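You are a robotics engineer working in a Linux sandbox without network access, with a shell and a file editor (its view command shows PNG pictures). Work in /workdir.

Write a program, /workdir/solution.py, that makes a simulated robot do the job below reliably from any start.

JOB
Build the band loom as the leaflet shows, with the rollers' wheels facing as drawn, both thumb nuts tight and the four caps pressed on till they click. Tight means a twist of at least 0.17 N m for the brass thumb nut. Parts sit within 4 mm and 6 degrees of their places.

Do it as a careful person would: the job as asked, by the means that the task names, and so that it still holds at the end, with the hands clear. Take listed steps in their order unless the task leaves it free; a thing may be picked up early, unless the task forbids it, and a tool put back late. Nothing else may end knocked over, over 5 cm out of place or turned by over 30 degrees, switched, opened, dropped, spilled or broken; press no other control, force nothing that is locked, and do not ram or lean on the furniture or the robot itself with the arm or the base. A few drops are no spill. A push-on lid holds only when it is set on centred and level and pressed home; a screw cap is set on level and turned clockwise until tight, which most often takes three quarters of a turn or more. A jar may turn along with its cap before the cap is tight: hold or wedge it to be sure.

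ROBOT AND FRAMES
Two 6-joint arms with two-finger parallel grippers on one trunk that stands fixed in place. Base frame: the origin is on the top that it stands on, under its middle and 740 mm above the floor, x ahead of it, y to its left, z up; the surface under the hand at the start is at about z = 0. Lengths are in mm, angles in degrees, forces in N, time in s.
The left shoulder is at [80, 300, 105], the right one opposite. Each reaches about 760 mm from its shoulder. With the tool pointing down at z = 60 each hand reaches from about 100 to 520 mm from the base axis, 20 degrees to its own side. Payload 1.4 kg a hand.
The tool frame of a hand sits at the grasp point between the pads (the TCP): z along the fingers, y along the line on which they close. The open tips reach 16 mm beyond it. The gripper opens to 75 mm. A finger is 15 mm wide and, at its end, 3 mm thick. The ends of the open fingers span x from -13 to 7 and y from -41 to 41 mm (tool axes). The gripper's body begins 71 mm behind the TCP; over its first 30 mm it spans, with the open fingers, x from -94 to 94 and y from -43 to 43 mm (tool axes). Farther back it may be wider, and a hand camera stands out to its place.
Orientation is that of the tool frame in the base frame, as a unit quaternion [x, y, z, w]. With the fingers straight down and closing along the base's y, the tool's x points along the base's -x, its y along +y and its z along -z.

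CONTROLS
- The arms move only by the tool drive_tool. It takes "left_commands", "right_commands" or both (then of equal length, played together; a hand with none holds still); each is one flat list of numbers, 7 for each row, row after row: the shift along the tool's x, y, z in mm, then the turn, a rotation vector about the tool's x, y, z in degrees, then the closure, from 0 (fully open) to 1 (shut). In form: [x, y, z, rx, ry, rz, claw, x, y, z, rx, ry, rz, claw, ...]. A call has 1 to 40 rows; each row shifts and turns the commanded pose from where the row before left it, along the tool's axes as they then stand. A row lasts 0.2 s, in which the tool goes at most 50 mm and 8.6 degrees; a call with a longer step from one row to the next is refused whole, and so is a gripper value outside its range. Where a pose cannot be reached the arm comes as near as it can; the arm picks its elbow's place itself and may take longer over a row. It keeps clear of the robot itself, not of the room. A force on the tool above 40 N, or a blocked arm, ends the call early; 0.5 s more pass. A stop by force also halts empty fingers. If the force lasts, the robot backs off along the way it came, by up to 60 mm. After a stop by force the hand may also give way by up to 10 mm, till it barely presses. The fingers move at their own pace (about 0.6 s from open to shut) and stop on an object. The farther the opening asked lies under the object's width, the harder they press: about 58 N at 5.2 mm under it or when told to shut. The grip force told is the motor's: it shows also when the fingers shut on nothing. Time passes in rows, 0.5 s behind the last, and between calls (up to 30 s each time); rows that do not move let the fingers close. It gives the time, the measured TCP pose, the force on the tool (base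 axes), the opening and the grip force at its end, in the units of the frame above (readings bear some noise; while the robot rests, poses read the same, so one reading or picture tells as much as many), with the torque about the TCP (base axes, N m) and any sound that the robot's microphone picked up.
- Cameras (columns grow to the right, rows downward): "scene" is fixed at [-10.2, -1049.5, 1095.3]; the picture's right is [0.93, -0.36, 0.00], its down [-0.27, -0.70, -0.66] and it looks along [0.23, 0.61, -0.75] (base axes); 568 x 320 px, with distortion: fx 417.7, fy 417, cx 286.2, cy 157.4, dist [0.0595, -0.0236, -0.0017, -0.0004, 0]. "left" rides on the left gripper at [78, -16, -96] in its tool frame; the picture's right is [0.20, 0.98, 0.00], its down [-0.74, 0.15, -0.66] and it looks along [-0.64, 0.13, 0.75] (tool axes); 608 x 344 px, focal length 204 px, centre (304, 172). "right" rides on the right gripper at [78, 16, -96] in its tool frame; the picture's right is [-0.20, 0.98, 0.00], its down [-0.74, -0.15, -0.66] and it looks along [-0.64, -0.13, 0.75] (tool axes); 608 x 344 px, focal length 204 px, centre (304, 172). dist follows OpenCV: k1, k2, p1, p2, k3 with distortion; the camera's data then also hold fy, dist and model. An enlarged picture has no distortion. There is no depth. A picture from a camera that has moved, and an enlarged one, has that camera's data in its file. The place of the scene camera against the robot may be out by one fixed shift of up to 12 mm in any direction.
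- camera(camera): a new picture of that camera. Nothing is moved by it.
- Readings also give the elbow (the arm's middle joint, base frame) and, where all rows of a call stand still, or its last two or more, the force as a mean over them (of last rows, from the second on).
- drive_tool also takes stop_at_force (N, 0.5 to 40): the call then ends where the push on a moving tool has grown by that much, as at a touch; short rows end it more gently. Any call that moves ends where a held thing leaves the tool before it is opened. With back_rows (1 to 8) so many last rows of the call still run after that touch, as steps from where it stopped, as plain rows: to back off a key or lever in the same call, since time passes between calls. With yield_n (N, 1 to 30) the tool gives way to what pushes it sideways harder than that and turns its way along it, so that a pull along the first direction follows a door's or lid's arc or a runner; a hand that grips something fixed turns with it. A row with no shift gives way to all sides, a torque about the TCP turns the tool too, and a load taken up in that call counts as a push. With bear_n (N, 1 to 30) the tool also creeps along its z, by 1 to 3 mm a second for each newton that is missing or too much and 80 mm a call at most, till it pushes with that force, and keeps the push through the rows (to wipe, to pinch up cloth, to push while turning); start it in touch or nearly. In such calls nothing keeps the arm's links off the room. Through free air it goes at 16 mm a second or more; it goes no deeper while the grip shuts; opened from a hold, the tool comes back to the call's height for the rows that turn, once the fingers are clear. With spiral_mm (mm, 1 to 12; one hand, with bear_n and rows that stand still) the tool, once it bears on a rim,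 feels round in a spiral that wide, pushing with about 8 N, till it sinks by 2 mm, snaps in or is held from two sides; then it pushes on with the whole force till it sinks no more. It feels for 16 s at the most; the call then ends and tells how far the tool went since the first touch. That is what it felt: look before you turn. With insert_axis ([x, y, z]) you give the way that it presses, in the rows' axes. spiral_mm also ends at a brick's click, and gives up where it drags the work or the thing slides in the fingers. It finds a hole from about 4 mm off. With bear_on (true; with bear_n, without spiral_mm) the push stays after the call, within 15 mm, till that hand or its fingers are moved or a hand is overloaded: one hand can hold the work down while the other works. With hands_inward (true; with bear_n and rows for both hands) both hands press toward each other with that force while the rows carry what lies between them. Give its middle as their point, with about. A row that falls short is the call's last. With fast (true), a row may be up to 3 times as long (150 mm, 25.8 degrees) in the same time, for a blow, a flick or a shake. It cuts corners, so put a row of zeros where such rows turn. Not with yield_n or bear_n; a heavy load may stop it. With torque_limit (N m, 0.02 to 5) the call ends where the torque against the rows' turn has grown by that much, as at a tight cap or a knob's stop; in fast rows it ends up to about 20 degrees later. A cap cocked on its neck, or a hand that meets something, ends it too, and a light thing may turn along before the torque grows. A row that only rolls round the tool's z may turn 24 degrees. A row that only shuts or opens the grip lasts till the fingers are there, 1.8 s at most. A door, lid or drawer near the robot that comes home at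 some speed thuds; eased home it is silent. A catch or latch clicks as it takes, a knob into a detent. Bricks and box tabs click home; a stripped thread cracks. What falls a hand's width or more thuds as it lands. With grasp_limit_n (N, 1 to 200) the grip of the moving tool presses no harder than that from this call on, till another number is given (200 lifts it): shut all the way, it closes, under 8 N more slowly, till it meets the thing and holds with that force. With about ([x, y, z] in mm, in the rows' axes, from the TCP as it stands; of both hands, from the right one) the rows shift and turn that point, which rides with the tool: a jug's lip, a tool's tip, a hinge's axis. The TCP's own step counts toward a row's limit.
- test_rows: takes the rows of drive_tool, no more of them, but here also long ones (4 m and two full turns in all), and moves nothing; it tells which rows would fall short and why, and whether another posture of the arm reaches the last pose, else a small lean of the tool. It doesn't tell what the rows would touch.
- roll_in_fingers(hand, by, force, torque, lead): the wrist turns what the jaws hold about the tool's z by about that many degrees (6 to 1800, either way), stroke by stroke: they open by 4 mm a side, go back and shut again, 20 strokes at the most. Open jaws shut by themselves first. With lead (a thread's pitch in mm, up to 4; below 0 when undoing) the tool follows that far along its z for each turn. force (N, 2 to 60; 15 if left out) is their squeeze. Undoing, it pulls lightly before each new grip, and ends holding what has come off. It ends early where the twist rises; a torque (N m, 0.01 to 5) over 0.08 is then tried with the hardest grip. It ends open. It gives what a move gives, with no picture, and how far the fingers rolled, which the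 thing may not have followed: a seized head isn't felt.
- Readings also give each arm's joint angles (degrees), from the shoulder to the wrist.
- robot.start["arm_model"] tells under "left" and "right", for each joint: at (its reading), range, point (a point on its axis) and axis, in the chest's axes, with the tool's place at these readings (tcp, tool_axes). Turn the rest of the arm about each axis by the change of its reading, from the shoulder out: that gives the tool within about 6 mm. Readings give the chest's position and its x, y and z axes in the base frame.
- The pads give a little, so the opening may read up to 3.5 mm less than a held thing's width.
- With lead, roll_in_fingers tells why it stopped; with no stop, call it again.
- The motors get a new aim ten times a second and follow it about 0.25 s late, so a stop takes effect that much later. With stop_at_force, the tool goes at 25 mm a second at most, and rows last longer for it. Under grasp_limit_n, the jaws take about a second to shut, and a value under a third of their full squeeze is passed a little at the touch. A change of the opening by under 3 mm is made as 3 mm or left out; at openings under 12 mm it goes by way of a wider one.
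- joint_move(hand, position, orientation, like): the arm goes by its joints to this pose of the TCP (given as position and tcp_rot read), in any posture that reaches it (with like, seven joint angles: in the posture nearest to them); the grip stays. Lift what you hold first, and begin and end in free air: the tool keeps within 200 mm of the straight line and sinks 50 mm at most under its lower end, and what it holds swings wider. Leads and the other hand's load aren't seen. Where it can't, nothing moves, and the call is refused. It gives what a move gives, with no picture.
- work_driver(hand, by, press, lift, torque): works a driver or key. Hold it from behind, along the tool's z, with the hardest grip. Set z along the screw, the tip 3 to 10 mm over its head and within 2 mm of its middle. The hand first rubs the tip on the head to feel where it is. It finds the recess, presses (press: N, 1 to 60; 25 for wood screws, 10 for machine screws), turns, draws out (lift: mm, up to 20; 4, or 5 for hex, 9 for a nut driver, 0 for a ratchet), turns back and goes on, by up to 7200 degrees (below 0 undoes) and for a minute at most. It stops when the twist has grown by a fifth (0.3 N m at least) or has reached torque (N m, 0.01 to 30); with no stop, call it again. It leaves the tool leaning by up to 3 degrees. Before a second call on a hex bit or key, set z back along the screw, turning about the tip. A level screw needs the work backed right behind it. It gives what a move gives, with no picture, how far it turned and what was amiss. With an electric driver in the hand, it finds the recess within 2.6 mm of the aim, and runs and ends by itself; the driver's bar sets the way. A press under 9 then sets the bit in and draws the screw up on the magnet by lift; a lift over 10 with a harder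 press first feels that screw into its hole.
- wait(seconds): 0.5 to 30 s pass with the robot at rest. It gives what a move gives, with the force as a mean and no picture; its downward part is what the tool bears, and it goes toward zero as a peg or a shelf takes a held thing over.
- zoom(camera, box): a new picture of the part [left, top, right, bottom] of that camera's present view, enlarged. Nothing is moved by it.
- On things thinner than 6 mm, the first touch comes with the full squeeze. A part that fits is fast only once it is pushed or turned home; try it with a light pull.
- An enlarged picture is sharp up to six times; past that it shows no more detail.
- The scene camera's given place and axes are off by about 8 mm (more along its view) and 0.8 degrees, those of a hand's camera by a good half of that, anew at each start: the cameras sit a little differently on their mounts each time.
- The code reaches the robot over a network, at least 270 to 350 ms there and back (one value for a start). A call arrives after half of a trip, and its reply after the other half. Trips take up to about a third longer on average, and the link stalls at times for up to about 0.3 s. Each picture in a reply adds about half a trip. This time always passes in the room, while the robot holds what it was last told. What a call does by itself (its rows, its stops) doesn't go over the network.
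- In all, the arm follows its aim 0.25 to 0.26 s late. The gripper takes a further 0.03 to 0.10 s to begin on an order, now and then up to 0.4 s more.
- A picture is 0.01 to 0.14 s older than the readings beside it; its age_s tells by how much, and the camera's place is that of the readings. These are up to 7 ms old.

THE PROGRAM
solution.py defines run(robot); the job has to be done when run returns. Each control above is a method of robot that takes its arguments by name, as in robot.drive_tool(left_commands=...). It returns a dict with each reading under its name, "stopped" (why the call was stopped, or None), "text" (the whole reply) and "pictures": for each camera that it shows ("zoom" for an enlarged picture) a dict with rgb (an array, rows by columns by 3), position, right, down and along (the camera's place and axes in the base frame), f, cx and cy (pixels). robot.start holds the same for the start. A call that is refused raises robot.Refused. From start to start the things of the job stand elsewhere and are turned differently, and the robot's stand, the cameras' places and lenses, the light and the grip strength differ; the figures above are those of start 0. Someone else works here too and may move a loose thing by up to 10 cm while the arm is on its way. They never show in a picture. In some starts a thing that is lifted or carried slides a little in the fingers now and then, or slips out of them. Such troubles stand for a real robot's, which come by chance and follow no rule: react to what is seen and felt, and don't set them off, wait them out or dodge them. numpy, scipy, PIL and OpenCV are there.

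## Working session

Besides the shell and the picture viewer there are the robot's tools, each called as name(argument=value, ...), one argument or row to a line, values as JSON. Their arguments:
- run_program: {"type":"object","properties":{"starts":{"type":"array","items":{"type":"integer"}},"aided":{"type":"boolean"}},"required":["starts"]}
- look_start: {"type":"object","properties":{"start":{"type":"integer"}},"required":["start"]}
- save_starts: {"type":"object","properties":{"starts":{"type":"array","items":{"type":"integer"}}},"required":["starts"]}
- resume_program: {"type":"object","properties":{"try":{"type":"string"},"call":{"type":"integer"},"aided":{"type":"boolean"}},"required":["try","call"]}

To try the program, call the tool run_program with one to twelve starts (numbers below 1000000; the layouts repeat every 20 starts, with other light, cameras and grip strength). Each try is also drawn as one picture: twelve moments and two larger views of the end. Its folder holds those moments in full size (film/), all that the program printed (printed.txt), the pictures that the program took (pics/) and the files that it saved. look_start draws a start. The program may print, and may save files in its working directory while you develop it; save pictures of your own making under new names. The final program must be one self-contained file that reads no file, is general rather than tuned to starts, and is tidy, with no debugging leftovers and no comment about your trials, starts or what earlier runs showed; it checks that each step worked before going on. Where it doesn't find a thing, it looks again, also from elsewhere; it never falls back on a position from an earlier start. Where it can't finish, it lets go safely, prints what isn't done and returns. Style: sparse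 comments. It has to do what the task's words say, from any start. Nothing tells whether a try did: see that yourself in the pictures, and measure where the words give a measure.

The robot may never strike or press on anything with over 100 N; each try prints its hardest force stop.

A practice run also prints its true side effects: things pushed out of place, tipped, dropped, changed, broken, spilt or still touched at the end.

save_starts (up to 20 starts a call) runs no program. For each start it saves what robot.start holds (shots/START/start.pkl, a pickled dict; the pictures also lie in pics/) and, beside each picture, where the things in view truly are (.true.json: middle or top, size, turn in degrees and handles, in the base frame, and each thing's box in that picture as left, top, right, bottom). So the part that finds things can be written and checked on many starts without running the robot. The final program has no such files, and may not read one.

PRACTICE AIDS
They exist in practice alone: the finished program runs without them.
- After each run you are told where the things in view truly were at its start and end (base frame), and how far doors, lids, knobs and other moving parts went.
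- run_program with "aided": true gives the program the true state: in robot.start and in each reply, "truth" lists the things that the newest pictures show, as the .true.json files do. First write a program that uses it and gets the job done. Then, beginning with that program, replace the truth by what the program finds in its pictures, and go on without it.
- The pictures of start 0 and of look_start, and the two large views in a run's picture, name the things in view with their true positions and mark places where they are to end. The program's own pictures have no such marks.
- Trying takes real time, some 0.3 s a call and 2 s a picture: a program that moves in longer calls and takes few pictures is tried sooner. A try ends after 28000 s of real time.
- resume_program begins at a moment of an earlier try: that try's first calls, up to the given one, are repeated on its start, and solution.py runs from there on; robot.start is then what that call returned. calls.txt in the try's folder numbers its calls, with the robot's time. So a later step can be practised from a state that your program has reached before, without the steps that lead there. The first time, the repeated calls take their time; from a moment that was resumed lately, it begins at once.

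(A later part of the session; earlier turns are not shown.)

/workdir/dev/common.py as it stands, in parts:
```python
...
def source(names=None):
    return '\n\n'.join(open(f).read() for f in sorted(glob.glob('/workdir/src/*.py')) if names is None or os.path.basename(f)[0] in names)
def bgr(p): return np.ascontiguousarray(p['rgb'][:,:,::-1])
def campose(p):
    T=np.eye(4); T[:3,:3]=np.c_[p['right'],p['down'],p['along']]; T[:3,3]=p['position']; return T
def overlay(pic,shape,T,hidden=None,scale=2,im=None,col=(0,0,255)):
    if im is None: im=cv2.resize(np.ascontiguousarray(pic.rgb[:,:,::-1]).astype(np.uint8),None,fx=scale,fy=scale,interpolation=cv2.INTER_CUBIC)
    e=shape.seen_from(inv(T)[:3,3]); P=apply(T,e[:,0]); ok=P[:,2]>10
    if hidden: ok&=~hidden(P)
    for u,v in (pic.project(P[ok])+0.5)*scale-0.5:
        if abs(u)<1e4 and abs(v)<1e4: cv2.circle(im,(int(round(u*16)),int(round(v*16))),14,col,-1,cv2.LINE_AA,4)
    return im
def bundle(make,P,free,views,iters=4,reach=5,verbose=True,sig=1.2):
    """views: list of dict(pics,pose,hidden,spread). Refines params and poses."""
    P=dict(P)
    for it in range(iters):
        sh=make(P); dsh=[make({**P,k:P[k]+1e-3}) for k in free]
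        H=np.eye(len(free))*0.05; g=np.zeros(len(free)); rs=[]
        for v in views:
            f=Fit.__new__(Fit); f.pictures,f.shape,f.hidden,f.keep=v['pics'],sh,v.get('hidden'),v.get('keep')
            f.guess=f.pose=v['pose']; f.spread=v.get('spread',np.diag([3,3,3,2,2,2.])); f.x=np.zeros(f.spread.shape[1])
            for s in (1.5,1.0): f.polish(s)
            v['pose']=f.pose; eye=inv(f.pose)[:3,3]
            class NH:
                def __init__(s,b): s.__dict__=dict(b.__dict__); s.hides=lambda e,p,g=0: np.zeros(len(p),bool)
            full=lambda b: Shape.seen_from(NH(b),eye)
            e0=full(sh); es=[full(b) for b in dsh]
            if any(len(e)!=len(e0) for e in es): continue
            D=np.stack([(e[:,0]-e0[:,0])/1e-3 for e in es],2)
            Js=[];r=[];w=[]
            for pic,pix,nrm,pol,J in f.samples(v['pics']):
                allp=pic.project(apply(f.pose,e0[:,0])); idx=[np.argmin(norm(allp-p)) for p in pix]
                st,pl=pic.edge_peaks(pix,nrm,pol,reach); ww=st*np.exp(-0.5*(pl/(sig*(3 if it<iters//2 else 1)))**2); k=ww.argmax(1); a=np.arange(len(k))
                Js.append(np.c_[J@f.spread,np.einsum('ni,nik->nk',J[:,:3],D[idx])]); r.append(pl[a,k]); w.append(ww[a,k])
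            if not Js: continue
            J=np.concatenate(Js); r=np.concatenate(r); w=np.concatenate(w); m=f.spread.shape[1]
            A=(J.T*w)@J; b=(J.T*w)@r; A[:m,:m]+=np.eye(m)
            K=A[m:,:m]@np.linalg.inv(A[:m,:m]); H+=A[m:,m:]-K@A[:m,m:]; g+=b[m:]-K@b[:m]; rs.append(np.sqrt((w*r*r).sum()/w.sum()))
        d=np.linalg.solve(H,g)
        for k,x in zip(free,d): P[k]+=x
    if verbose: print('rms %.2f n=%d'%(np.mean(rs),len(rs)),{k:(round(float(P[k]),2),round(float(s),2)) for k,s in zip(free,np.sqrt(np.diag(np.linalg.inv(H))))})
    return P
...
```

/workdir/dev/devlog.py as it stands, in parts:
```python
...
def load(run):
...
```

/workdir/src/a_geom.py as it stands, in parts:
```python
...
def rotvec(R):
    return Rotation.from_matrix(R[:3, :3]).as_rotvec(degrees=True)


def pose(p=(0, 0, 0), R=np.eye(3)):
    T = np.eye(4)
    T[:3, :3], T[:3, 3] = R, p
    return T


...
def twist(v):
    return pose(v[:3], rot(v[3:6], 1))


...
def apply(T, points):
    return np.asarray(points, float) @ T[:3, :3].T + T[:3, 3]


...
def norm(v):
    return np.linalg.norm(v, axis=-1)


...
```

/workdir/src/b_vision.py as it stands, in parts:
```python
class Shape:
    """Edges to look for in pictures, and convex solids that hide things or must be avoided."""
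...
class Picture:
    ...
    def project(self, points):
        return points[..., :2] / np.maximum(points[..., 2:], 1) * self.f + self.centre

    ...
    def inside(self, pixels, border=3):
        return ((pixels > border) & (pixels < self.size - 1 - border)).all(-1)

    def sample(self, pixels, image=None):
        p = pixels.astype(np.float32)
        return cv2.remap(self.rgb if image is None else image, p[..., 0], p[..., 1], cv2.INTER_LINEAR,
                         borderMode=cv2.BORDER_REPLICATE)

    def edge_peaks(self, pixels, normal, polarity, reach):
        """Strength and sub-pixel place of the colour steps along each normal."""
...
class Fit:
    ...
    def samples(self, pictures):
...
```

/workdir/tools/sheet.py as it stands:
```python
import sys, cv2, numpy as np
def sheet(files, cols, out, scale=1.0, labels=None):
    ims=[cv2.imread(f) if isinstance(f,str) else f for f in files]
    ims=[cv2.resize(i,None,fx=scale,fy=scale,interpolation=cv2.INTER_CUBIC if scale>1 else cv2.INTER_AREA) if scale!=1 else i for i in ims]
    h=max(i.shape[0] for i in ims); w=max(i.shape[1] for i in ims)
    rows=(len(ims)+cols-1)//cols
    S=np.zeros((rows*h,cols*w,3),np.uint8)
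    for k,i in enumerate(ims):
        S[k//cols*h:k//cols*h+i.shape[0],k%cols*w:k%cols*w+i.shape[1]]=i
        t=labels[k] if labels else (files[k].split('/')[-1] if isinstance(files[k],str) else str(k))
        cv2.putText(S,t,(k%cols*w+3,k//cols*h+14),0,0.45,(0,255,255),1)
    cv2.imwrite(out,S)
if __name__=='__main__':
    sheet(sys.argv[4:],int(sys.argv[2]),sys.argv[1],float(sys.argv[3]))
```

run_program(
  starts=[4,13],
  aided=true,
)

```text
start 4: the program crashed; ended at 10 s after 10 calls; force stops 0; side effects: none; picture: runs/009_start4/film.png
truly, at the start (base frame, mm): notched loom post middle [258.0, 220.0, 54.0], turned -92.0 degrees; notched loom post middle [323.0, 217.0, 54.0], turned -92.0 degrees; notched loom post middle [255.0, 138.0, 54.0], turned -92.0 degrees; notched loom post middle [319.0, 135.0, 54.0], turned -92.0 degrees; green cloth roller middle [326.0, -388.0, 30.0], turned -90.0 degrees; red warp roller middle [326.0, -460.0, 30.0], turned -90.0 degrees; white warp comb middle [429.0, 124.0, 47.0], turned -92.0 degrees; orange card pack middle [423.0, 208.0, 37.0], turned -92.0 degrees; brown clamp bar middle [462.0, -389.0, 14.0], turned -90.0 degrees; black post cap middle [441.0, -221.0, 10.0], turned -40.0 degrees; black post cap middle [515.0, -277.0, 10.0], turned -78.0 degrees; brass thumb nut middle [228.0, -368.0, 9.0], turned 14.0 degrees; brass thumb nut middle [364.0, -538.0, 7.0], turned -86.0 degrees; green round bead middle [332.0, 325.0, 17.0], turned -90.0 degrees; wooden top ring middle [442.0, 380.0, 22.0], turned -90.0 degrees; grey parts board middle [382.0, 380.0, 9.0], turned -90.0 degrees
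truly, at the end (base frame, mm): notched loom post middle [258.0, 220.0, 54.0], turned -92.0 degrees; notched loom post middle [323.0, 217.0, 54.0], turned -92.0 degrees; notched loom post middle [255.0, 138.0, 54.0], turned -92.0 degrees; notched loom post middle [319.0, 135.0, 54.0], turned -92.0 degrees; green cloth roller middle [326.0, -388.0, 30.0], turned -90.0 degrees; red warp roller middle [326.0, -460.0, 30.0], turned -90.0 degrees; white warp comb middle [429.0, 124.0, 47.0], turned -92.0 degrees; orange card pack middle [423.0, 208.0, 37.0], turned -92.0 degrees; brown clamp bar middle [462.0, -389.0, 14.0], turned -90.0 degrees; black post cap middle [515.0, -277.0, 10.0], turned -78.0 degrees; brass thumb nut middle [228.0, -368.0, 9.0], turned 14.0 degrees; brass thumb nut middle [364.0, -538.0, 7.0], turned -86.0 degrees; green round bead middle [332.0, 325.0, 17.0], turned -90.0 degrees; wooden top ring middle [442.0, 380.0, 22.0], turned -90.0 degrees; grey parts board middle [382.0, 380.0, 9.0], turned -90.0 degrees; brass candle cup middle [332.0, 415.0, 25.0], turned -90.0 degrees
Traceback (most recent call last):
  File "solution.py", line 20, in run
    targets+=[('tray',(find('green cloth')+find('red warp'))/2,6),('bar',find('bar'),2),('nut',find('nut'),2),('cap',find('cap',2),3),('stud',B+(0,70,50),3)] if h=='right' else [('post',np.mean([find('post',k) for k in range(3)],0),7),('pack',(find('comb')+find('pack'))/2,5)]
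                                                                                                                     ~~~~^^^^^^^^^
  File "solution.py", line 10, in find
    def find(n,k=0): return np.array([t for t in truth if n in t['name']][k]['centre'])
                                     ~~~~~~~~~~~~~~~~~~~~~~~~~~~~~~~~~~~~^^^
IndexError: list index out of range

start 13: the program ran to its end; ended at 195 s after 182 calls; force stops 0; side effects: none; picture: runs/009_start13/film.png
truly, at the start (base frame, mm): notched loom post middle [271.0, 250.0, 54.0], turned -92.0 degrees; notched loom post middle [336.0, 248.0, 54.0], turned -92.0 degrees; notched loom post middle [333.0, 166.0, 54.0], turned -92.0 degrees; green cloth roller middle [326.0, -338.0, 30.0], turned -90.0 degrees; red warp roller middle [326.0, -410.0, 30.0], turned -90.0 degrees; white warp comb middle [442.0, 155.0, 47.0], turned -92.0 degrees; orange card pack middle [436.0, 239.0, 37.0], turned -92.0 degrees; brown clamp bar middle [462.0, -339.0, 14.0], turned -90.0 degrees; black post cap middle [486.0, -251.0, 10.0], turned -129.0 degrees; black post cap middle [194.0, -150.0, 10.0], turned -127.0 degrees; black post cap middle [436.0, -180.0, 10.0], turned 65.0 degrees; black post cap middle [486.0, -125.0, 10.0], turned -148.0 degrees; brass thumb nut middle [304.0, -520.0, 7.0], turned 148.0 degrees; brass thumb nut middle [494.0, 33.0, 7.0], turned -101.0 degrees; blue parts board middle [382.0, -375.0, 16.0], turned -90.0 degrees; green round bead middle [332.0, 375.0, 17.0], turned -90.0 degrees
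truly, at the end (base frame, mm): notched loom post middle [271.0, 250.0, 54.0], turned -92.0 degrees; notched loom post middle [336.0, 248.0, 54.0], turned -92.0 degrees; notched loom post middle [268.0, 168.0, 54.0], turned -92.0 degrees; notched loom post middle [333.0, 166.0, 54.0], turned -92.0 degrees; green cloth roller middle [326.0, -338.0, 30.0], turned -90.0 degrees; red warp roller middle [326.0, -410.0, 30.0], turned -90.0 degrees; white warp comb middle [442.0, 155.0, 47.0], turned -92.0 degrees; orange card pack middle [436.0, 239.0, 37.0], turned -92.0 degrees; brown clamp bar middle [462.0, -339.0, 14.0], turned -90.0 degrees; black post cap middle [486.0, -251.0, 10.0], turned -129.0 degrees; black post cap middle [194.0, -150.0, 10.0], turned -127.0 degrees; black post cap middle [436.0, -180.0, 10.0], turned 65.0 degrees; black post cap middle [486.0, -125.0, 10.0], turned -148.0 degrees; brass thumb nut middle [304.0, -520.0, 7.0], turned 148.0 degrees; brass thumb nut middle [494.0, 33.0, 7.0], turned -101.0 degrees; brass dome nut middle [274.0, 485.0, 17.0], turned 90.0 degrees
truly, parts that move: teal kit box left side turns from 90 (shut) to 0 (open) degrees: 0 at the start, 0 to 0 on the way, 0 at the end; teal kit box left front ear turns from 90 (shut) to 0 (open) degrees: -0 at the start, -0 to -0 on the way, -0 at the end
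```

```bash
cd /workdir; python3 - <<'E'
exec(open('/workdir/dev/common.py').read()); exec(source('ab'))
L=devlog.load('/workdir/runs/009_start13'); tag=None; ims=[];lab=[]
for n,name,kw,r in L:
    if name=='note': tag=kw
    if name=='zoom' and tag!='finger': ims.append(bgr(r['pictures']['zoom'])); lab.append(tag+str(n))
print(len(ims))
idx=[0,2,4,6,8,10,13,14,15,16,17,18,19,20,21,23,24,25]
sheet([ims[i] for i in idx if i<len(ims)],3,'/workdir/view/a.png',0.95,labels=[lab[i] for i in idx if i<len(ims)])
E
```

```text
28
```

View /workdir/view/a.png

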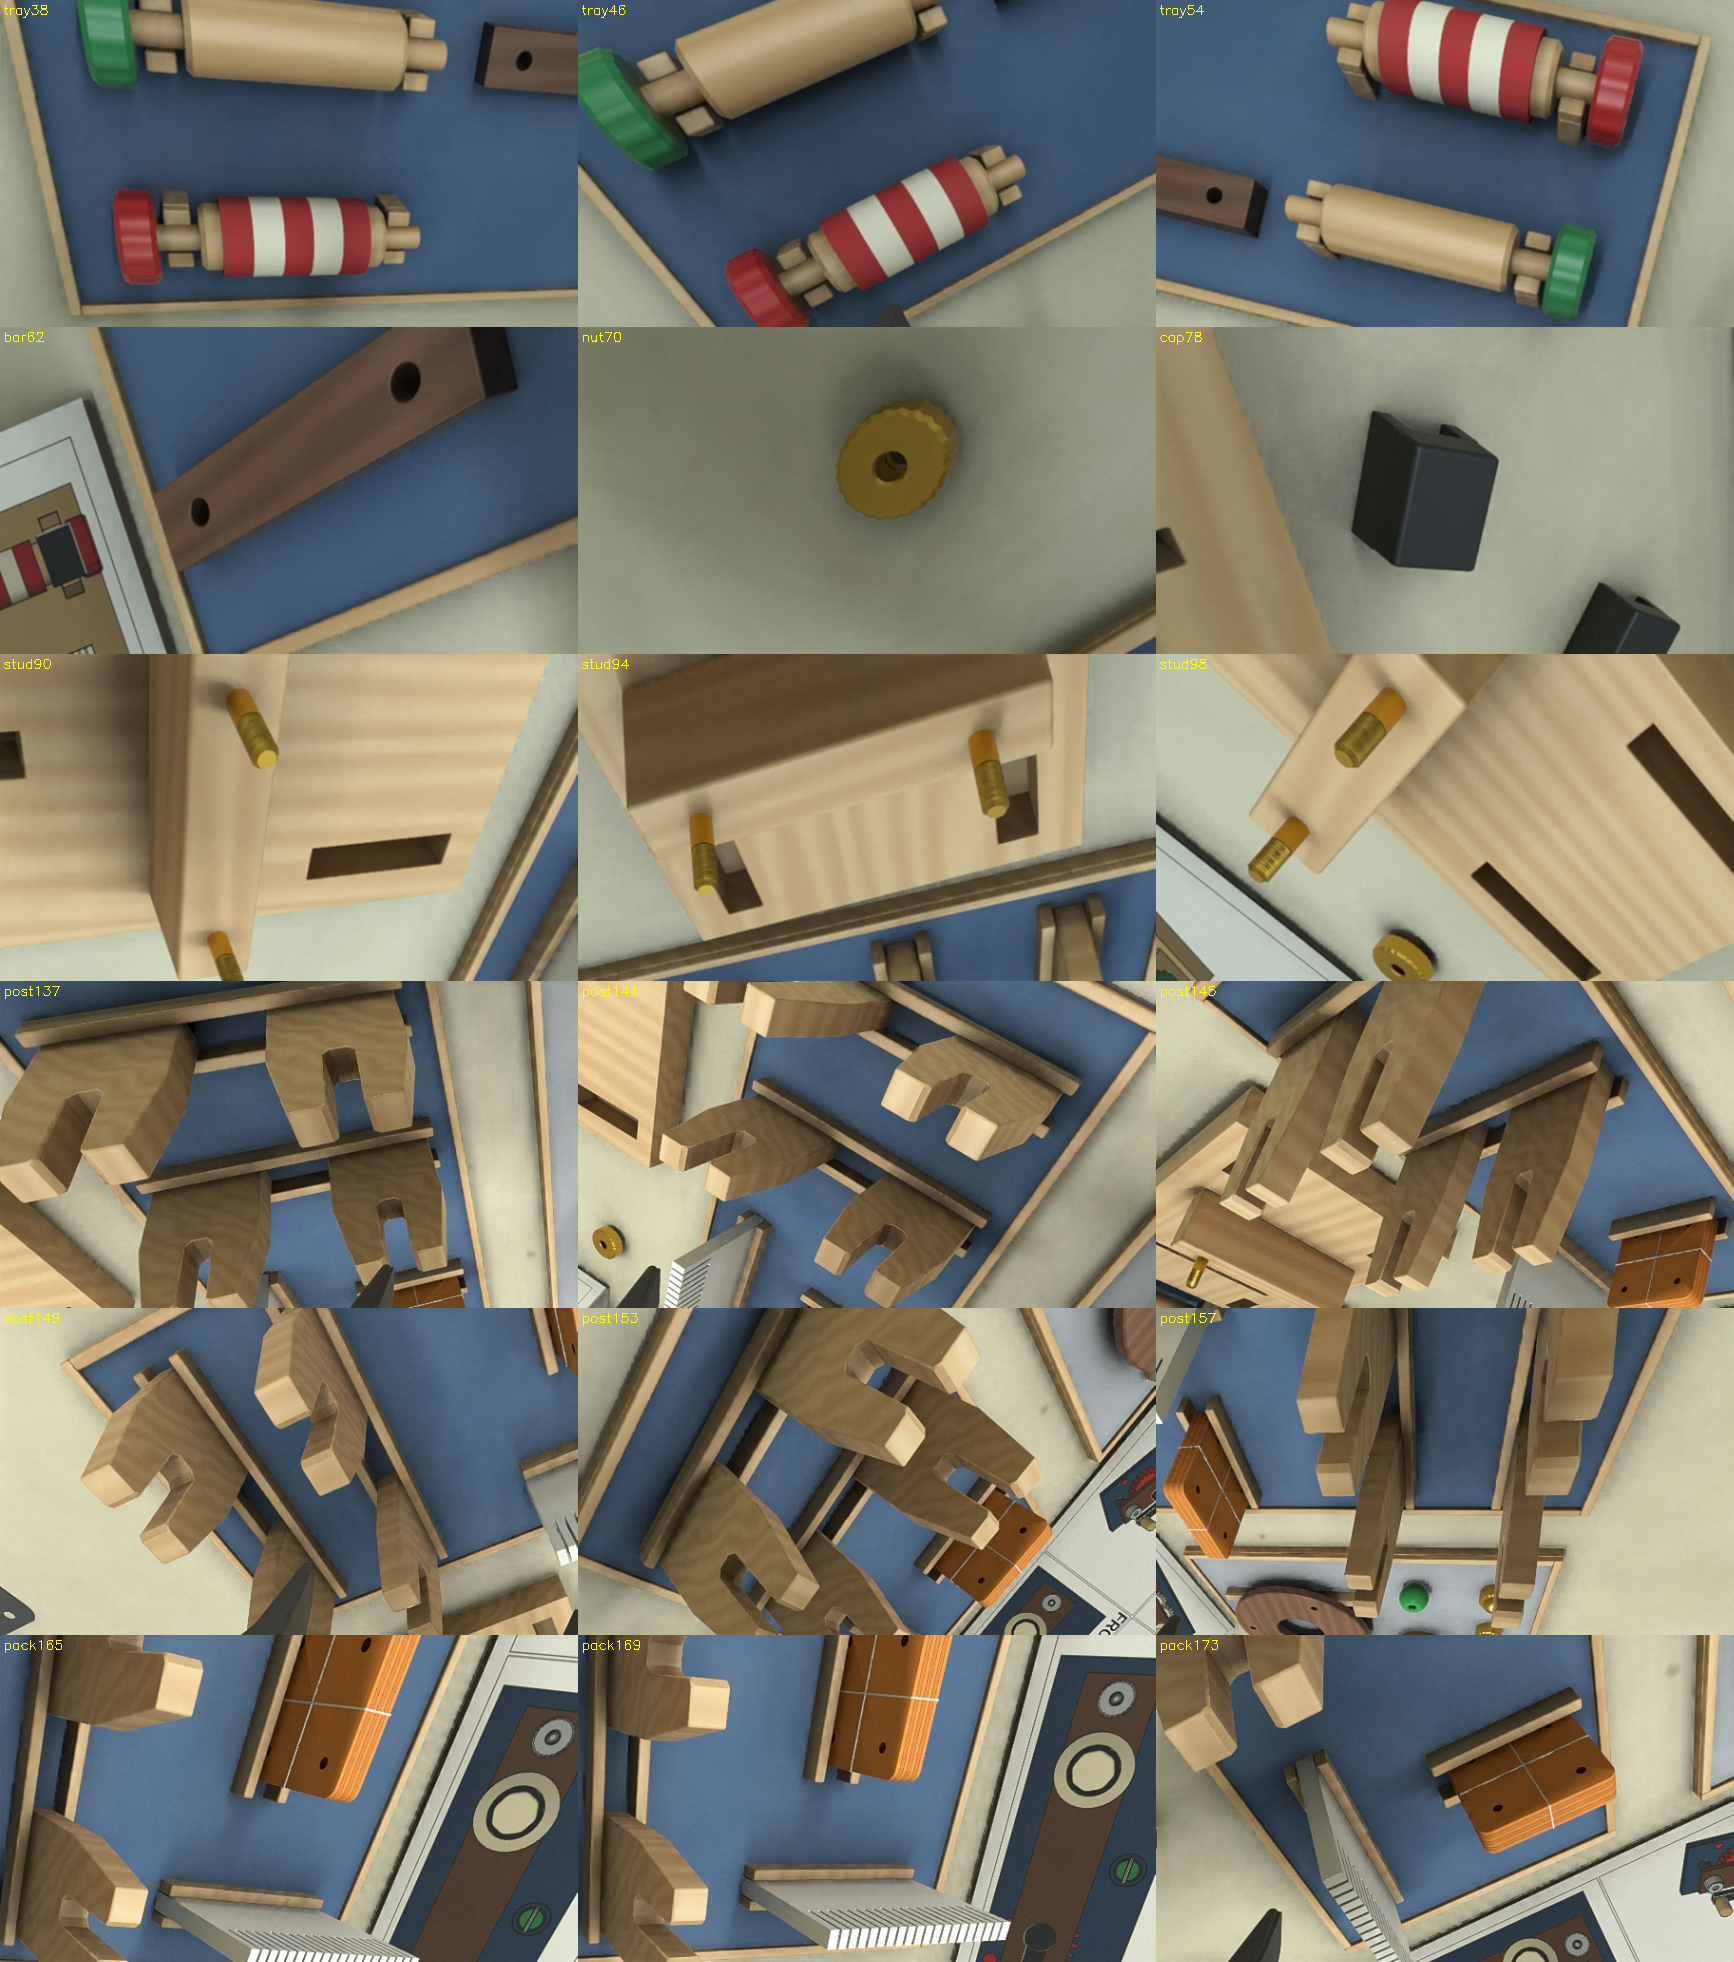

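```bash
cd /workdir; cat > dev/t6.py <<'E'
exec(open('/workdir/dev/common.py').read()); exec(source('ab'))
def mount(s,h): return inv(pose(s[h+'_position'],Rotation.from_quat(s[h+'_tcp_rot']).as_matrix()))@campose(s['pictures'][h])
s=pickle.load(open('/workdir/shots/11/start.pkl','rb')); M=mount(s,'right'); pic=Picture(s['pictures']['right'])
pairs=dict(a=((361.5,137),(247.5,156.5)),b=((382,161),(229,187)),c=((458,219),(181,238)),d=((358,147),(256,170)),e=((379,250),(262,250)),f=((358.5,138),(251,157.5)))
P={}
for k,(p,q) in pairs.items():
    r=least_squares(lambda x:np.r_[pic.project(apply(inv(M),x[:3]+(0,37.5,0)))-p,pic.project(apply(inv(M),(x[:3]+(0,37.5,0))*(1,-1,1)))-q],[0,0,0.]); print(k,r.x,r.fun)
E
python3 dev/t6.py; python3 - <<'E'
exec(open('/workdir/dev/common.py').read()); exec(source('ab'))
L=devlog.load('/workdir/runs/009_start13'); tag=None; ims=[];lab=[]
for n,name,kw,r in L:
    if name=='note': tag=kw
    if name=='zoom' and tag=='finger': ims.append((255*(bgr(r['pictures']['zoom'])/255.)**0.6).astype('u1'))
sheet(ims[:4],2,'/workdir/view/a.png',1.3)
E
```

```text
a [-1.03  3.36 22.11] [-0.01 -0.05  0.01  0.06]
b [ 0.34  8.29 -8.28] [ 0.18  1.15 -0.2  -1.27]
c [-14.48  35.97 -36.38] [-0.68 -5.84  0.81  7.02]
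d [-11.3    1.02  21.92] [ 0.48  2.95 -0.52 -3.16]
e [-56.48   3.42 -25.74] [-0.57 -5.65  0.62  6.11]
f [-2.66  1.61 23.28] [ 0.09  0.5  -0.09 -0.54]
```

View /workdir/view/a.png

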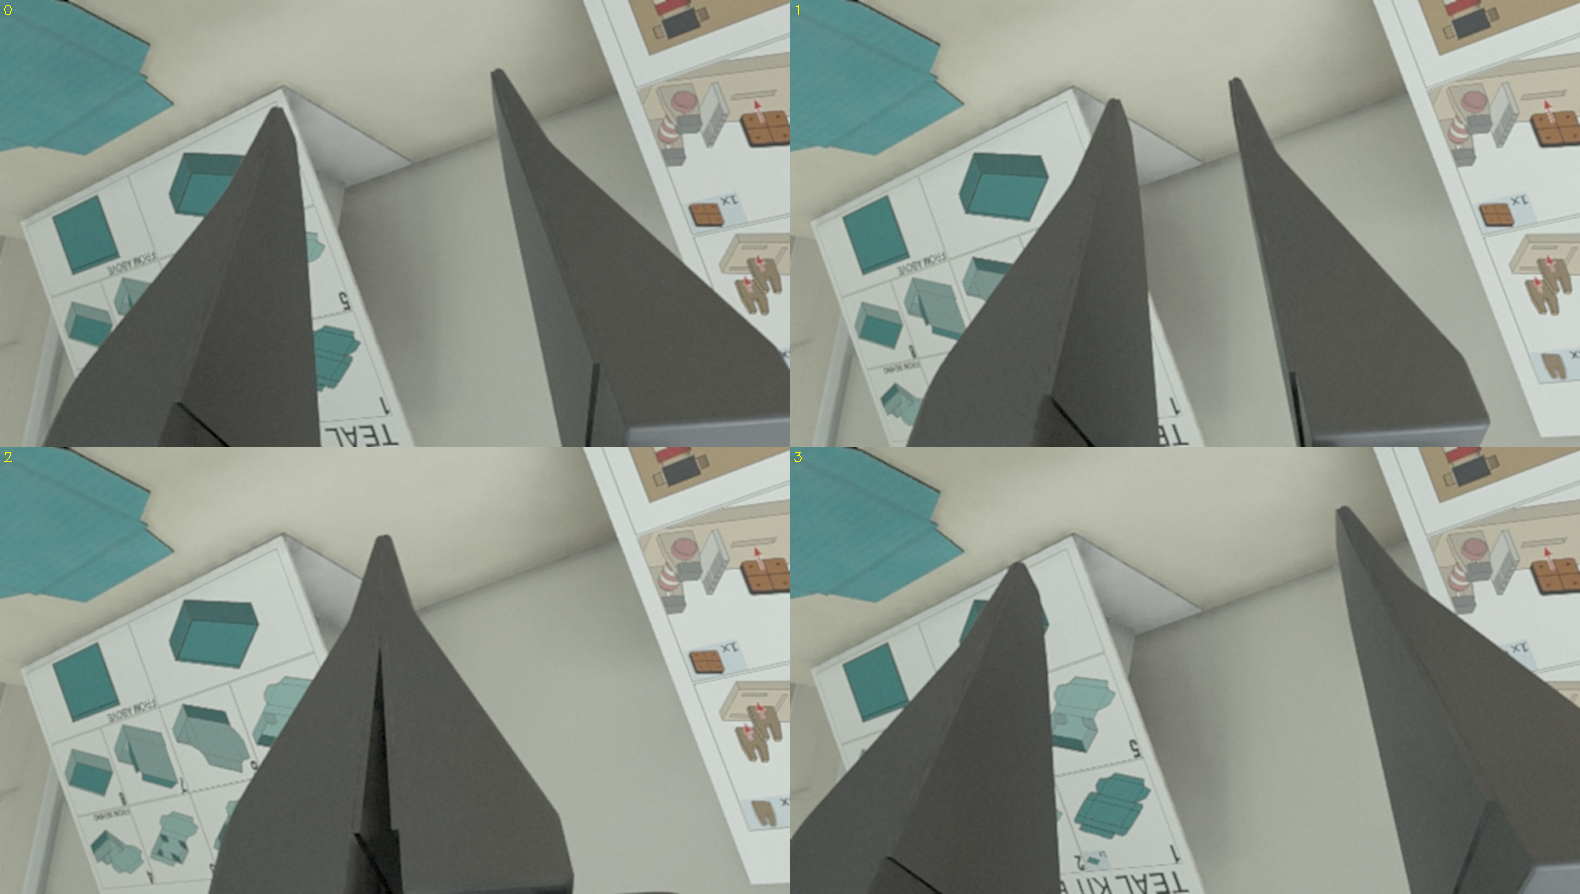

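```bash
cd /workdir; cat > dev/t6.py <<'E'
exec(open('/workdir/dev/common.py').read()); exec(source('ab'))
def mount(s,h): return inv(pose(s[h+'_position'],Rotation.from_quat(s[h+'_tcp_rot']).as_matrix()))@campose(s['pictures'][h])
for run,h in (('009_start13','right'),('009_start4','right'),('009_start13','left')):
    L=devlog.load('/workdir/runs/'+run); M=mount(L[0][3],h); V=[]
    for i,(n,name,kw,r) in enumerate(L):
        if name=='note' and kw=='finger' and r==h: V.append((L[i-1][3][h+'_opening'],Picture(L[i+1][3]['pictures']['zoom'])))
    print(run,h,[v[0] for v in V],M[:3,3])
    rows=[]
    for phi in np.r_[np.arange(33,40,0.5),np.arange(40,68,2)]:
        t=np.arange(-1,1,0.001); d=np.c_[-np.sin(np.radians(phi))+0*t,t,np.cos(np.radians(phi))+0*t]@M[:3,:3]
        E={k:[] for k in range(4)}
        for o,pic in V:
            uv=pic.project(d*100); ok=pic.inside(uv); g=pic.sample(uv[None])[0].max(1); dk=(g<85)&ok
            ch=np.flatnonzero(np.diff(dk.astype(int))); runs=[(a,b) for a,b in zip(ch[::2],ch[1::2]) if b-a>4]
            def sub(i):
                if not ok[max(i-12,0):i+12].all(): return None
                s=abs(np.gradient(gaussian_filter1d(g,2.5)))[i-6:i+7]**3; return (s@t[i-6:i+7])/s.sum()
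            if o<5 and len(runs)>=1: e={0:sub(runs[0][0]),3:sub(runs[-1][1])}
            elif len(runs)==2: e=dict(enumerate(sub(i) for r in runs for i in r))
            else: continue
            for k,x in e.items():
                if x is not None: E[k].append((o/2*(1 if k>1 else -1),x))
        line='%4.1f'%phi
        for k in range(4):
            if len(E[k])<2: line+=' |'+' '*24; continue
            a=np.array(E[k]); c,res=np.linalg.lstsq(np.c_[a[:,1],-np.ones(len(a))],a[:,0],rcond=None)[:2]
            P=M[:3,3]+(-c[0]*np.sin(np.radians(phi)),c[1],c[0]*np.cos(np.radians(phi)))
            line+=' |%6.1f%6.1f%6.1f %d %.1f'%(*P,len(a),np.sqrt(res[0]) if len(res) else 0)
        if line.strip('| 0123456789.') and (run=='009_start13' and h=='right' or phi%4==0): print(line)
E
python3 dev/t6.py
```

```text
009_start13 right [50.0, 26.0, 0.0, 75.0] [ 79.21  16.37 -97.05]
33.5 |  68.4  24.0 -80.7 2 0.0 |                         |                         |8400.0-6682.6-12668.5 2 0.0
34.0 |  58.2  28.7 -66.0 4 12.2 |   8.5  -2.5   7.7 3 0.2 |-8612.76036.412789.2 3 14.2 |-1041.4 804.21564.4 4 26.7
34.5 |  13.6  -1.6  -1.6 4 0.6 |   9.5  -0.3   4.3 3 0.0 |  10.2  -0.0   3.4 3 0.0 |  12.5   2.6  -0.1 4 0.6
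35.0 |  13.3  -2.0  -2.9 4 0.6 |   8.3  -0.2   4.2 3 0.0 |   8.9  -0.1   3.4 3 0.1 |  12.5   2.9  -1.8 4 0.6
35.5 |  13.3  -2.3  -4.7 4 0.6 |   7.2  -0.1   4.0 3 0.0 |   7.5  -0.1   3.5 3 0.2 |  12.5   3.2  -3.5 4 0.6
36.0 |  13.3  -2.6  -6.3 3 0.5 |   5.8  -0.1   3.9 2 0.0 |   6.6  -0.2   2.8 2 0.0 |  12.4   3.5  -5.2 3 0.6
36.5 |  16.7  -1.6 -12.6 2 0.0 |                         |                         |  16.0   4.2 -11.6 2 0.0
38.0 |85139.078785.9-108968.6 2 0.0 |                         |                         |424410.5-200334.7-543216.4 2 0.0
38.5 |44143.940793.4-55494.0 2 0.0 |                         |                         |-212317.799861.1266922.5 2 0.0
39.0 |75135.069331.8-92783.2 2 0.0 |                         |                         |9367425.0-4383178.7-11567805.8 2 0.0
39.5 |72066.166372.0-87424.2 2 0.0 |                         |                         |-1123.9 539.21362.4 2 0.0
40.0 |-24511.3-22627.229208.8 2 0.0 |                         |                         |-386.6 163.0 458.1 2 0.0
52.0 |7207.14828.5-5666.0 2 0.0 |                         |                         |  16.1  15.0 -47.7 2 0.0
66.0 |3886.13731.0-1792.0 2 0.0 | -42.1  -2.3 -43.0 2 0.0 | -43.1   1.8 -42.6 2 0.0 |                        
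009_start4 right [49.9, 26.0, 0.0, 74.8] [ 77.5   15.73 -97.43]
36.0 |   9.0  -2.6  -3.2 4 0.6 |  -3.0   1.1  13.4 3 0.0 |  -5.1   1.3  16.2 3 0.4 |   8.7   6.0  -2.7 4 0.6
40.0 |50909.954315.7-60677.1 2 0.0 |                         |                         |   9.1   8.1 -15.9 2 0.0
52.0 | -65.4 -91.6  14.3 3 17.2 | -27.7   0.8 -15.2 2 0.0 | -29.7   2.4 -13.7 2 0.0 |   9.4  19.9 -44.2 3 0.4
60.0 |   5.3 -23.5 -55.8 4 0.3 | -41.8  -0.4 -28.6 3 0.0 | -41.5   3.2 -28.7 3 0.1 |  10.3  25.3 -58.6 3 0.4
64.0 | -14.4 -43.4 -52.6 4 9.5 | -48.6  -0.9 -35.9 3 0.0 | -48.3   3.7 -36.1 3 0.0 |  10.0  25.4 -64.5 3 0.4
009_start13 left [50.0, 26.0, 0.0, 74.4] [ 77.87 -15.78 -96.29]
52.0 | -28.7 -27.0 -13.0 3 4.0 | -38.7  -0.7  -5.2 2 0.0 | -35.5   1.1  -7.7 2 0.0 |   3.1  16.7 -37.9 3 0.4
56.0 |  -4.1 -22.9 -41.0 3 0.4 | -86.2  -2.0  14.4 2 0.0 | -43.2   2.0 -14.6 2 0.0 | -11.0  30.7 -36.3 3 1.4
60.0 |-373.0-185.6 164.0 2 0.0 | -49.7  -1.4 -22.6 2 0.0 | -50.1   2.4 -22.4 2 0.0 | -65.2  84.1 -13.7 3 8.7
64.0 | -14.3 -30.5 -51.3 2 0.0 |                         |                         |-993.4 842.0 426.2 2 0.0
```

```bash
cd /workdir; sed -i 's/dk=(g<85)&ok/dk=(g<(112 if run.endswith("13") else 95))\&ok/; s/np.r_\[np.arange(33,40,0.5),np.arange(40,68,2)\]/np.r_[np.arange(34,38,0.5),np.arange(38,68,1.5)]/; s/or phi%4==0/or (phi-38)%6==0/' dev/t6.py; python3 dev/t6.py
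```

```text
009_start13 right [50.0, 26.0, 0.0, 75.0] [ 79.21  16.37 -97.05]
009_start4 right [49.9, 26.0, 0.0, 74.8] [ 77.5   15.73 -97.43]
62.0 |   1.9 -26.7 -57.2 4 1.3 | -48.3  -1.5 -30.5 3 0.3 | -45.2   3.5 -32.2 3 0.2 |  10.1  25.4 -61.6 3 0.4
009_start13 left [50.0, 26.0, 0.0, 74.4] [ 77.87 -15.78 -96.29]
62.0 |-127.6 -79.5  13.0 2 0.0 |-911.4 -71.7 429.7 2 0.0 | -54.7   3.1 -25.8 2 0.0 | -84.6 105.3  -9.9 3 17.1/workdir/dev/t6.py:17: RuntimeWarning: invalid value encountered in scalar divide
  s=abs(np.gradient(gaussian_filter1d(g,2.5)))[i-6:i+7]**3; return (s@t[i-6:i+7])/s.sum()
```

```bash
cd /workdir; cat > dev/t6.py <<'E'
exec(open('/workdir/dev/common.py').read()); exec(source('ab'))
def mount(s,h): return inv(pose(s[h+'_position'],Rotation.from_quat(s[h+'_tcp_rot']).as_matrix()))@campose(s['pictures'][h])
def views(run,h):
    L=devlog.load('/workdir/runs/'+run); V=[]
    for i,(n,name,kw,r) in enumerate(L):
        if name=='note' and kw=='finger' and r==h: V.append((L[i-1][3][h+'_opening'],Picture(L[i+1][3]['pictures']['zoom'])))
    return mount(L[0][3],h),V
M,V=views('009_start13','right')
N=None
picks={1:[[(500,69),(447,78),(388,89),(555,60)],[(553,146),(489,155),(415,164),(626,136)],[(773,348),(671,353),(559,366),N],[N,(699,424),(573,432),N],[(492,106),(441,112),N,(548,101)],[(560,440),(505,440),N,(618,443)]],
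 -1:[[(275,107),(322,99),(378,89),(227,116)],[(230,190),(283,183),(350,172),(170,206)],[(72,380),(147,360),(240,345),N],[(44,440),(115,430),(212,415),N],[(296,144),(341,133),N,(249,147)],[(320,440),(366,430),N,(267,446)]]}
Vx={}
for sg,rows in picks.items():
    Vx[sg]=np.array([least_squares(lambda x:np.concatenate([pic.project(apply(inv(M),x+(0,sg*o/2,0)))-(np.array(p)+.5)/1.3+.5 for (o,pic),p in zip(V,row) if p]),[0,0,0.]).x for row in rows])
print(Vx)
SEG=[(0,1),(1,2),(2,3),(4,5)]
def fingers(Vx,o):
    s=Shape(2.0)
    for sg in (1,-1):
        P=Vx[sg]+(0,sg*o/2,0)
        for a,b in SEG:
            if a==4 and o<40: continue
            s.line(P[a],P[b],(.6,0,-.8),(.6,0,-.8),(0,sg*(1 if a<4 else -1),0))
    return s
sets=[views('009_start13','right'),views('009_start4','right'),views('009_start13','left')]
for st in range(20):
    s=pickle.load(open(f'/workdir/shots/{st}/start.pkl','rb'))
    for h in('left','right'): sets.append((mount(s,h),[(s[h+'_opening'],Picture(s['pictures'][h]))]))
S=np.diag([6,3,7,.3,.3,.3])
def spread(M):
    c=M[:3,3]; S=np.zeros((6,6)); S[:3,:3]=M[:3,:3]@np.diag([2.5,2.5,7])
    for k in range(3): S[3+k,3+k]=.35; S[:3,3+k]=-np.radians(.35)*np.cross(np.eye(3)[k],c)
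    return S
poses=[]
for M,V in sets:
    o,pic=V[-1]; f=Fit([pic],fingers(Vx,o),inv(M)@pose((-5,0,6)),spread(M)*1.3); poses.append(f.pose)
for it in range(8):
    x0=np.r_[Vx[1].ravel(),Vx[-1].ravel()]; un=lambda x:{1:x[:18].reshape(6,3),-1:x[18:].reshape(6,3)}
    H=np.eye(36)*0.3; g=np.zeros(36); cache={}; back=[]; rms=[]
    for (M,V),T in zip(sets,poses):
        Js=[];r=[];w=[]
        for o,pic in V:
            o=round(o,1); sh=fingers(Vx,o)
            f=Fit.__new__(Fit); f.shape,f.hidden,f.keep,f.pose=sh,None,None,T
            e0=sh.edges[:,0]; D=np.zeros((len(e0),3,36))
            k0=0
            for si,sg in enumerate((1,-1)):
                P=Vx[sg]+(0,sg*o/2,0)
                for a,b in SEG:
                    if a==4 and o<40: continue
                    n=max(1,round((norm(P[b]-P[a])-2)/2.0)); t=(e0[k0:k0+n]-P[a])@(P[b]-P[a])/norm(P[b]-P[a])**2
                    for c in range(3): D[k0:k0+n,c,si*18+a*3+c]=1-t; D[k0:k0+n,c,si*18+b*3+c]=t
                    k0+=n
            for _,pix,nrm,pol,J in f.samples([pic]):
                allp=pic.project(apply(T,e0)); idx=[np.argmin(norm(allp-p)) for p in pix]
                st,pl=pic.edge_peaks(pix,nrm,pol,5); ww=st*np.exp(-0.5*(pl/(3 if it<4 else 1))**2); k=ww.argmax(1); a=np.arange(len(k))
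                Js.append(np.c_[J@spread(M),np.einsum('ni,nik->nk',J[:,:3],D[idx])]); r.append(pl[a,k]); w.append(ww[a,k]*3)
        J=np.concatenate(Js); r=np.concatenate(r); w=np.concatenate(w); E=M@T; x=np.linalg.solve(spread(M),np.r_[E[:3,3],rotvec(E)])
        A=(J.T*w)@J; b=(J.T*w)@r; A[:6,:6]+=np.eye(6); b[:6]-=x
        K=A[6:,:6]@np.linalg.inv(A[:6,:6]); H+=A[6:,6:]-K@A[:6,6:]; g+=b[6:]-K@b[:6]; back.append((A,b)); rms.append(np.sqrt((w*r*r).sum()/w.sum()))
    d=np.linalg.solve(H,g); Vx=un(x0+d)
    poses=[T@twist(spread(M)@np.linalg.solve(A[:6,:6],b[:6]-A[:6,6:]@d)) for (A,b),T,(M,V) in zip(back,poses,sets)]
    E=np.array([np.r_[inv(T)[:3,3]-M[:3,3],rotvec(inv(T)@inv(M))] for T,(M,V) in zip(poses,sets)])
    m=E[3:,:3].mean(0); Vx={k:v-m for k,v in Vx.items()}; poses=[T@pose(m) for T in poses]
    print(it,np.round(rms[:3],2),np.mean(rms).round(2),np.max(rms).round(2),E[3:].mean(0),E[3:].std(0))
print(Vx[1].round(1).tolist(),Vx[-1].round(1).tolist()); print(E[[0,1,2,3+14,3+15,3+22,3+23]])
print(np.array([ (inv(T)[:3,3]-M[:3,3])@M[:3,:3] for T,(M,V) in zip(poses,sets)])[3:].std(0))
sheet([overlay(pic,fingers(Vx,o),poses[0],scale=1) for o,pic in sets[0][1]]+[overlay(pic,fingers(Vx,o),poses[2],scale=1) for o,pic in sets[2][1][:2]],3,'/workdir/view/a.png')
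E
python3 dev/t6.py
```

```text
{1: array([[ 12.36,   1.84,   1.33],
       [ 13.3 ,   7.32, -26.78],
       [ 12.29,  24.06, -66.05],
       [ 15.49,  23.27, -74.98],
       [  3.49,  -0.54,  -0.22],
       [-51.88,   2.27, -53.09]]), -1: array([[ 11.85,  -1.19,   2.55],
       [ 12.61,  -5.85, -25.33],
       [ 19.26, -16.64, -63.4 ],
       [ 13.72, -21.68, -69.43],
       [  0.1 ,  -0.17,   3.17],
       [-46.97,  -2.87, -50.21]])}
0 [1.55 1.5  1.79] 0.95 1.79 [ 5.79  0.34 -7.63  0.05 -0.02 -0.08] [3.49 2.15 4.07 0.37 0.22 0.29]
1 [0.94 0.89 1.05] 0.55 1.05 [ 0.    0.13 -0.03  0.01  0.    0.01] [3.52 2.2  4.09 0.42 0.22 0.27]
2 [0.91 0.86 0.96] 0.52 0.96 [ 0.    0.01 -0.01  0.06 -0.   -0.02] [3.58 2.3  4.1  0.47 0.27 0.31]
3 [0.93 0.89 0.95] 0.49 0.95 [-0.04 -0.04 -0.06  0.01 -0.   -0.01] [3.57 2.3  4.11 0.44 0.27 0.3 ]
4 [0.71 0.72 0.66] 0.3 0.72 [-0.11 -0.04  0.02  0.02  0.   -0.02] [3.55 2.18 4.07 0.37 0.24 0.25]
5 [0.68 0.7  0.65] 0.28 0.7 [-0.08 -0.04 -0.04  0.01  0.   -0.02] [3.55 2.14 4.06 0.35 0.22 0.24]
6 [0.66 0.69 0.63] 0.27 0.69 [-0.08 -0.03 -0.04  0.01  0.   -0.01] [3.56 2.13 4.06 0.33 0.22 0.25]
7 [0.65 0.67 0.61] 0.27 0.67 [-0.09 -0.03 -0.04  0.    0.01 -0.02] [3.56 2.13 4.06 0.33 0.22 0.25]
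[[6.4, 2.5, 9.3], [7.5, 5.8, -13.8], [7.5, 22.7, -54.4], [3.0, 25.5, -66.7], [-5.4, -1.5, 11.4], [-56.7, 1.6, -45.8]] [[6.6, -3.0, 10.6], [7.3, -6.8, -14.1], [7.3, -21.5, -49.1], [2.6, -26.8, -52.8], [-7.1, 0.2, 12.6], [-54.8, -2.7, -40.3]]
[[-5.61 -1.56 11.6  -0.18 -0.1  -0.45]
 [-2.19 -2.92  1.93 -0.41  0.14 -0.15]
 [ 6.65  0.56 -4.28  0.09 -0.27  0.52]
 [ 0.84  1.43 -1.    0.32  0.21  0.17]
 [-0.87 -1.24 -1.27  0.06  0.32 -0.04]
 [ 1.1   1.48 -2.36  0.11 -0.23  0.09]
 [ 3.85 -0.87 -4.46 -0.05  0.01  0.02]]
[2.22 2.61 4.68]
```

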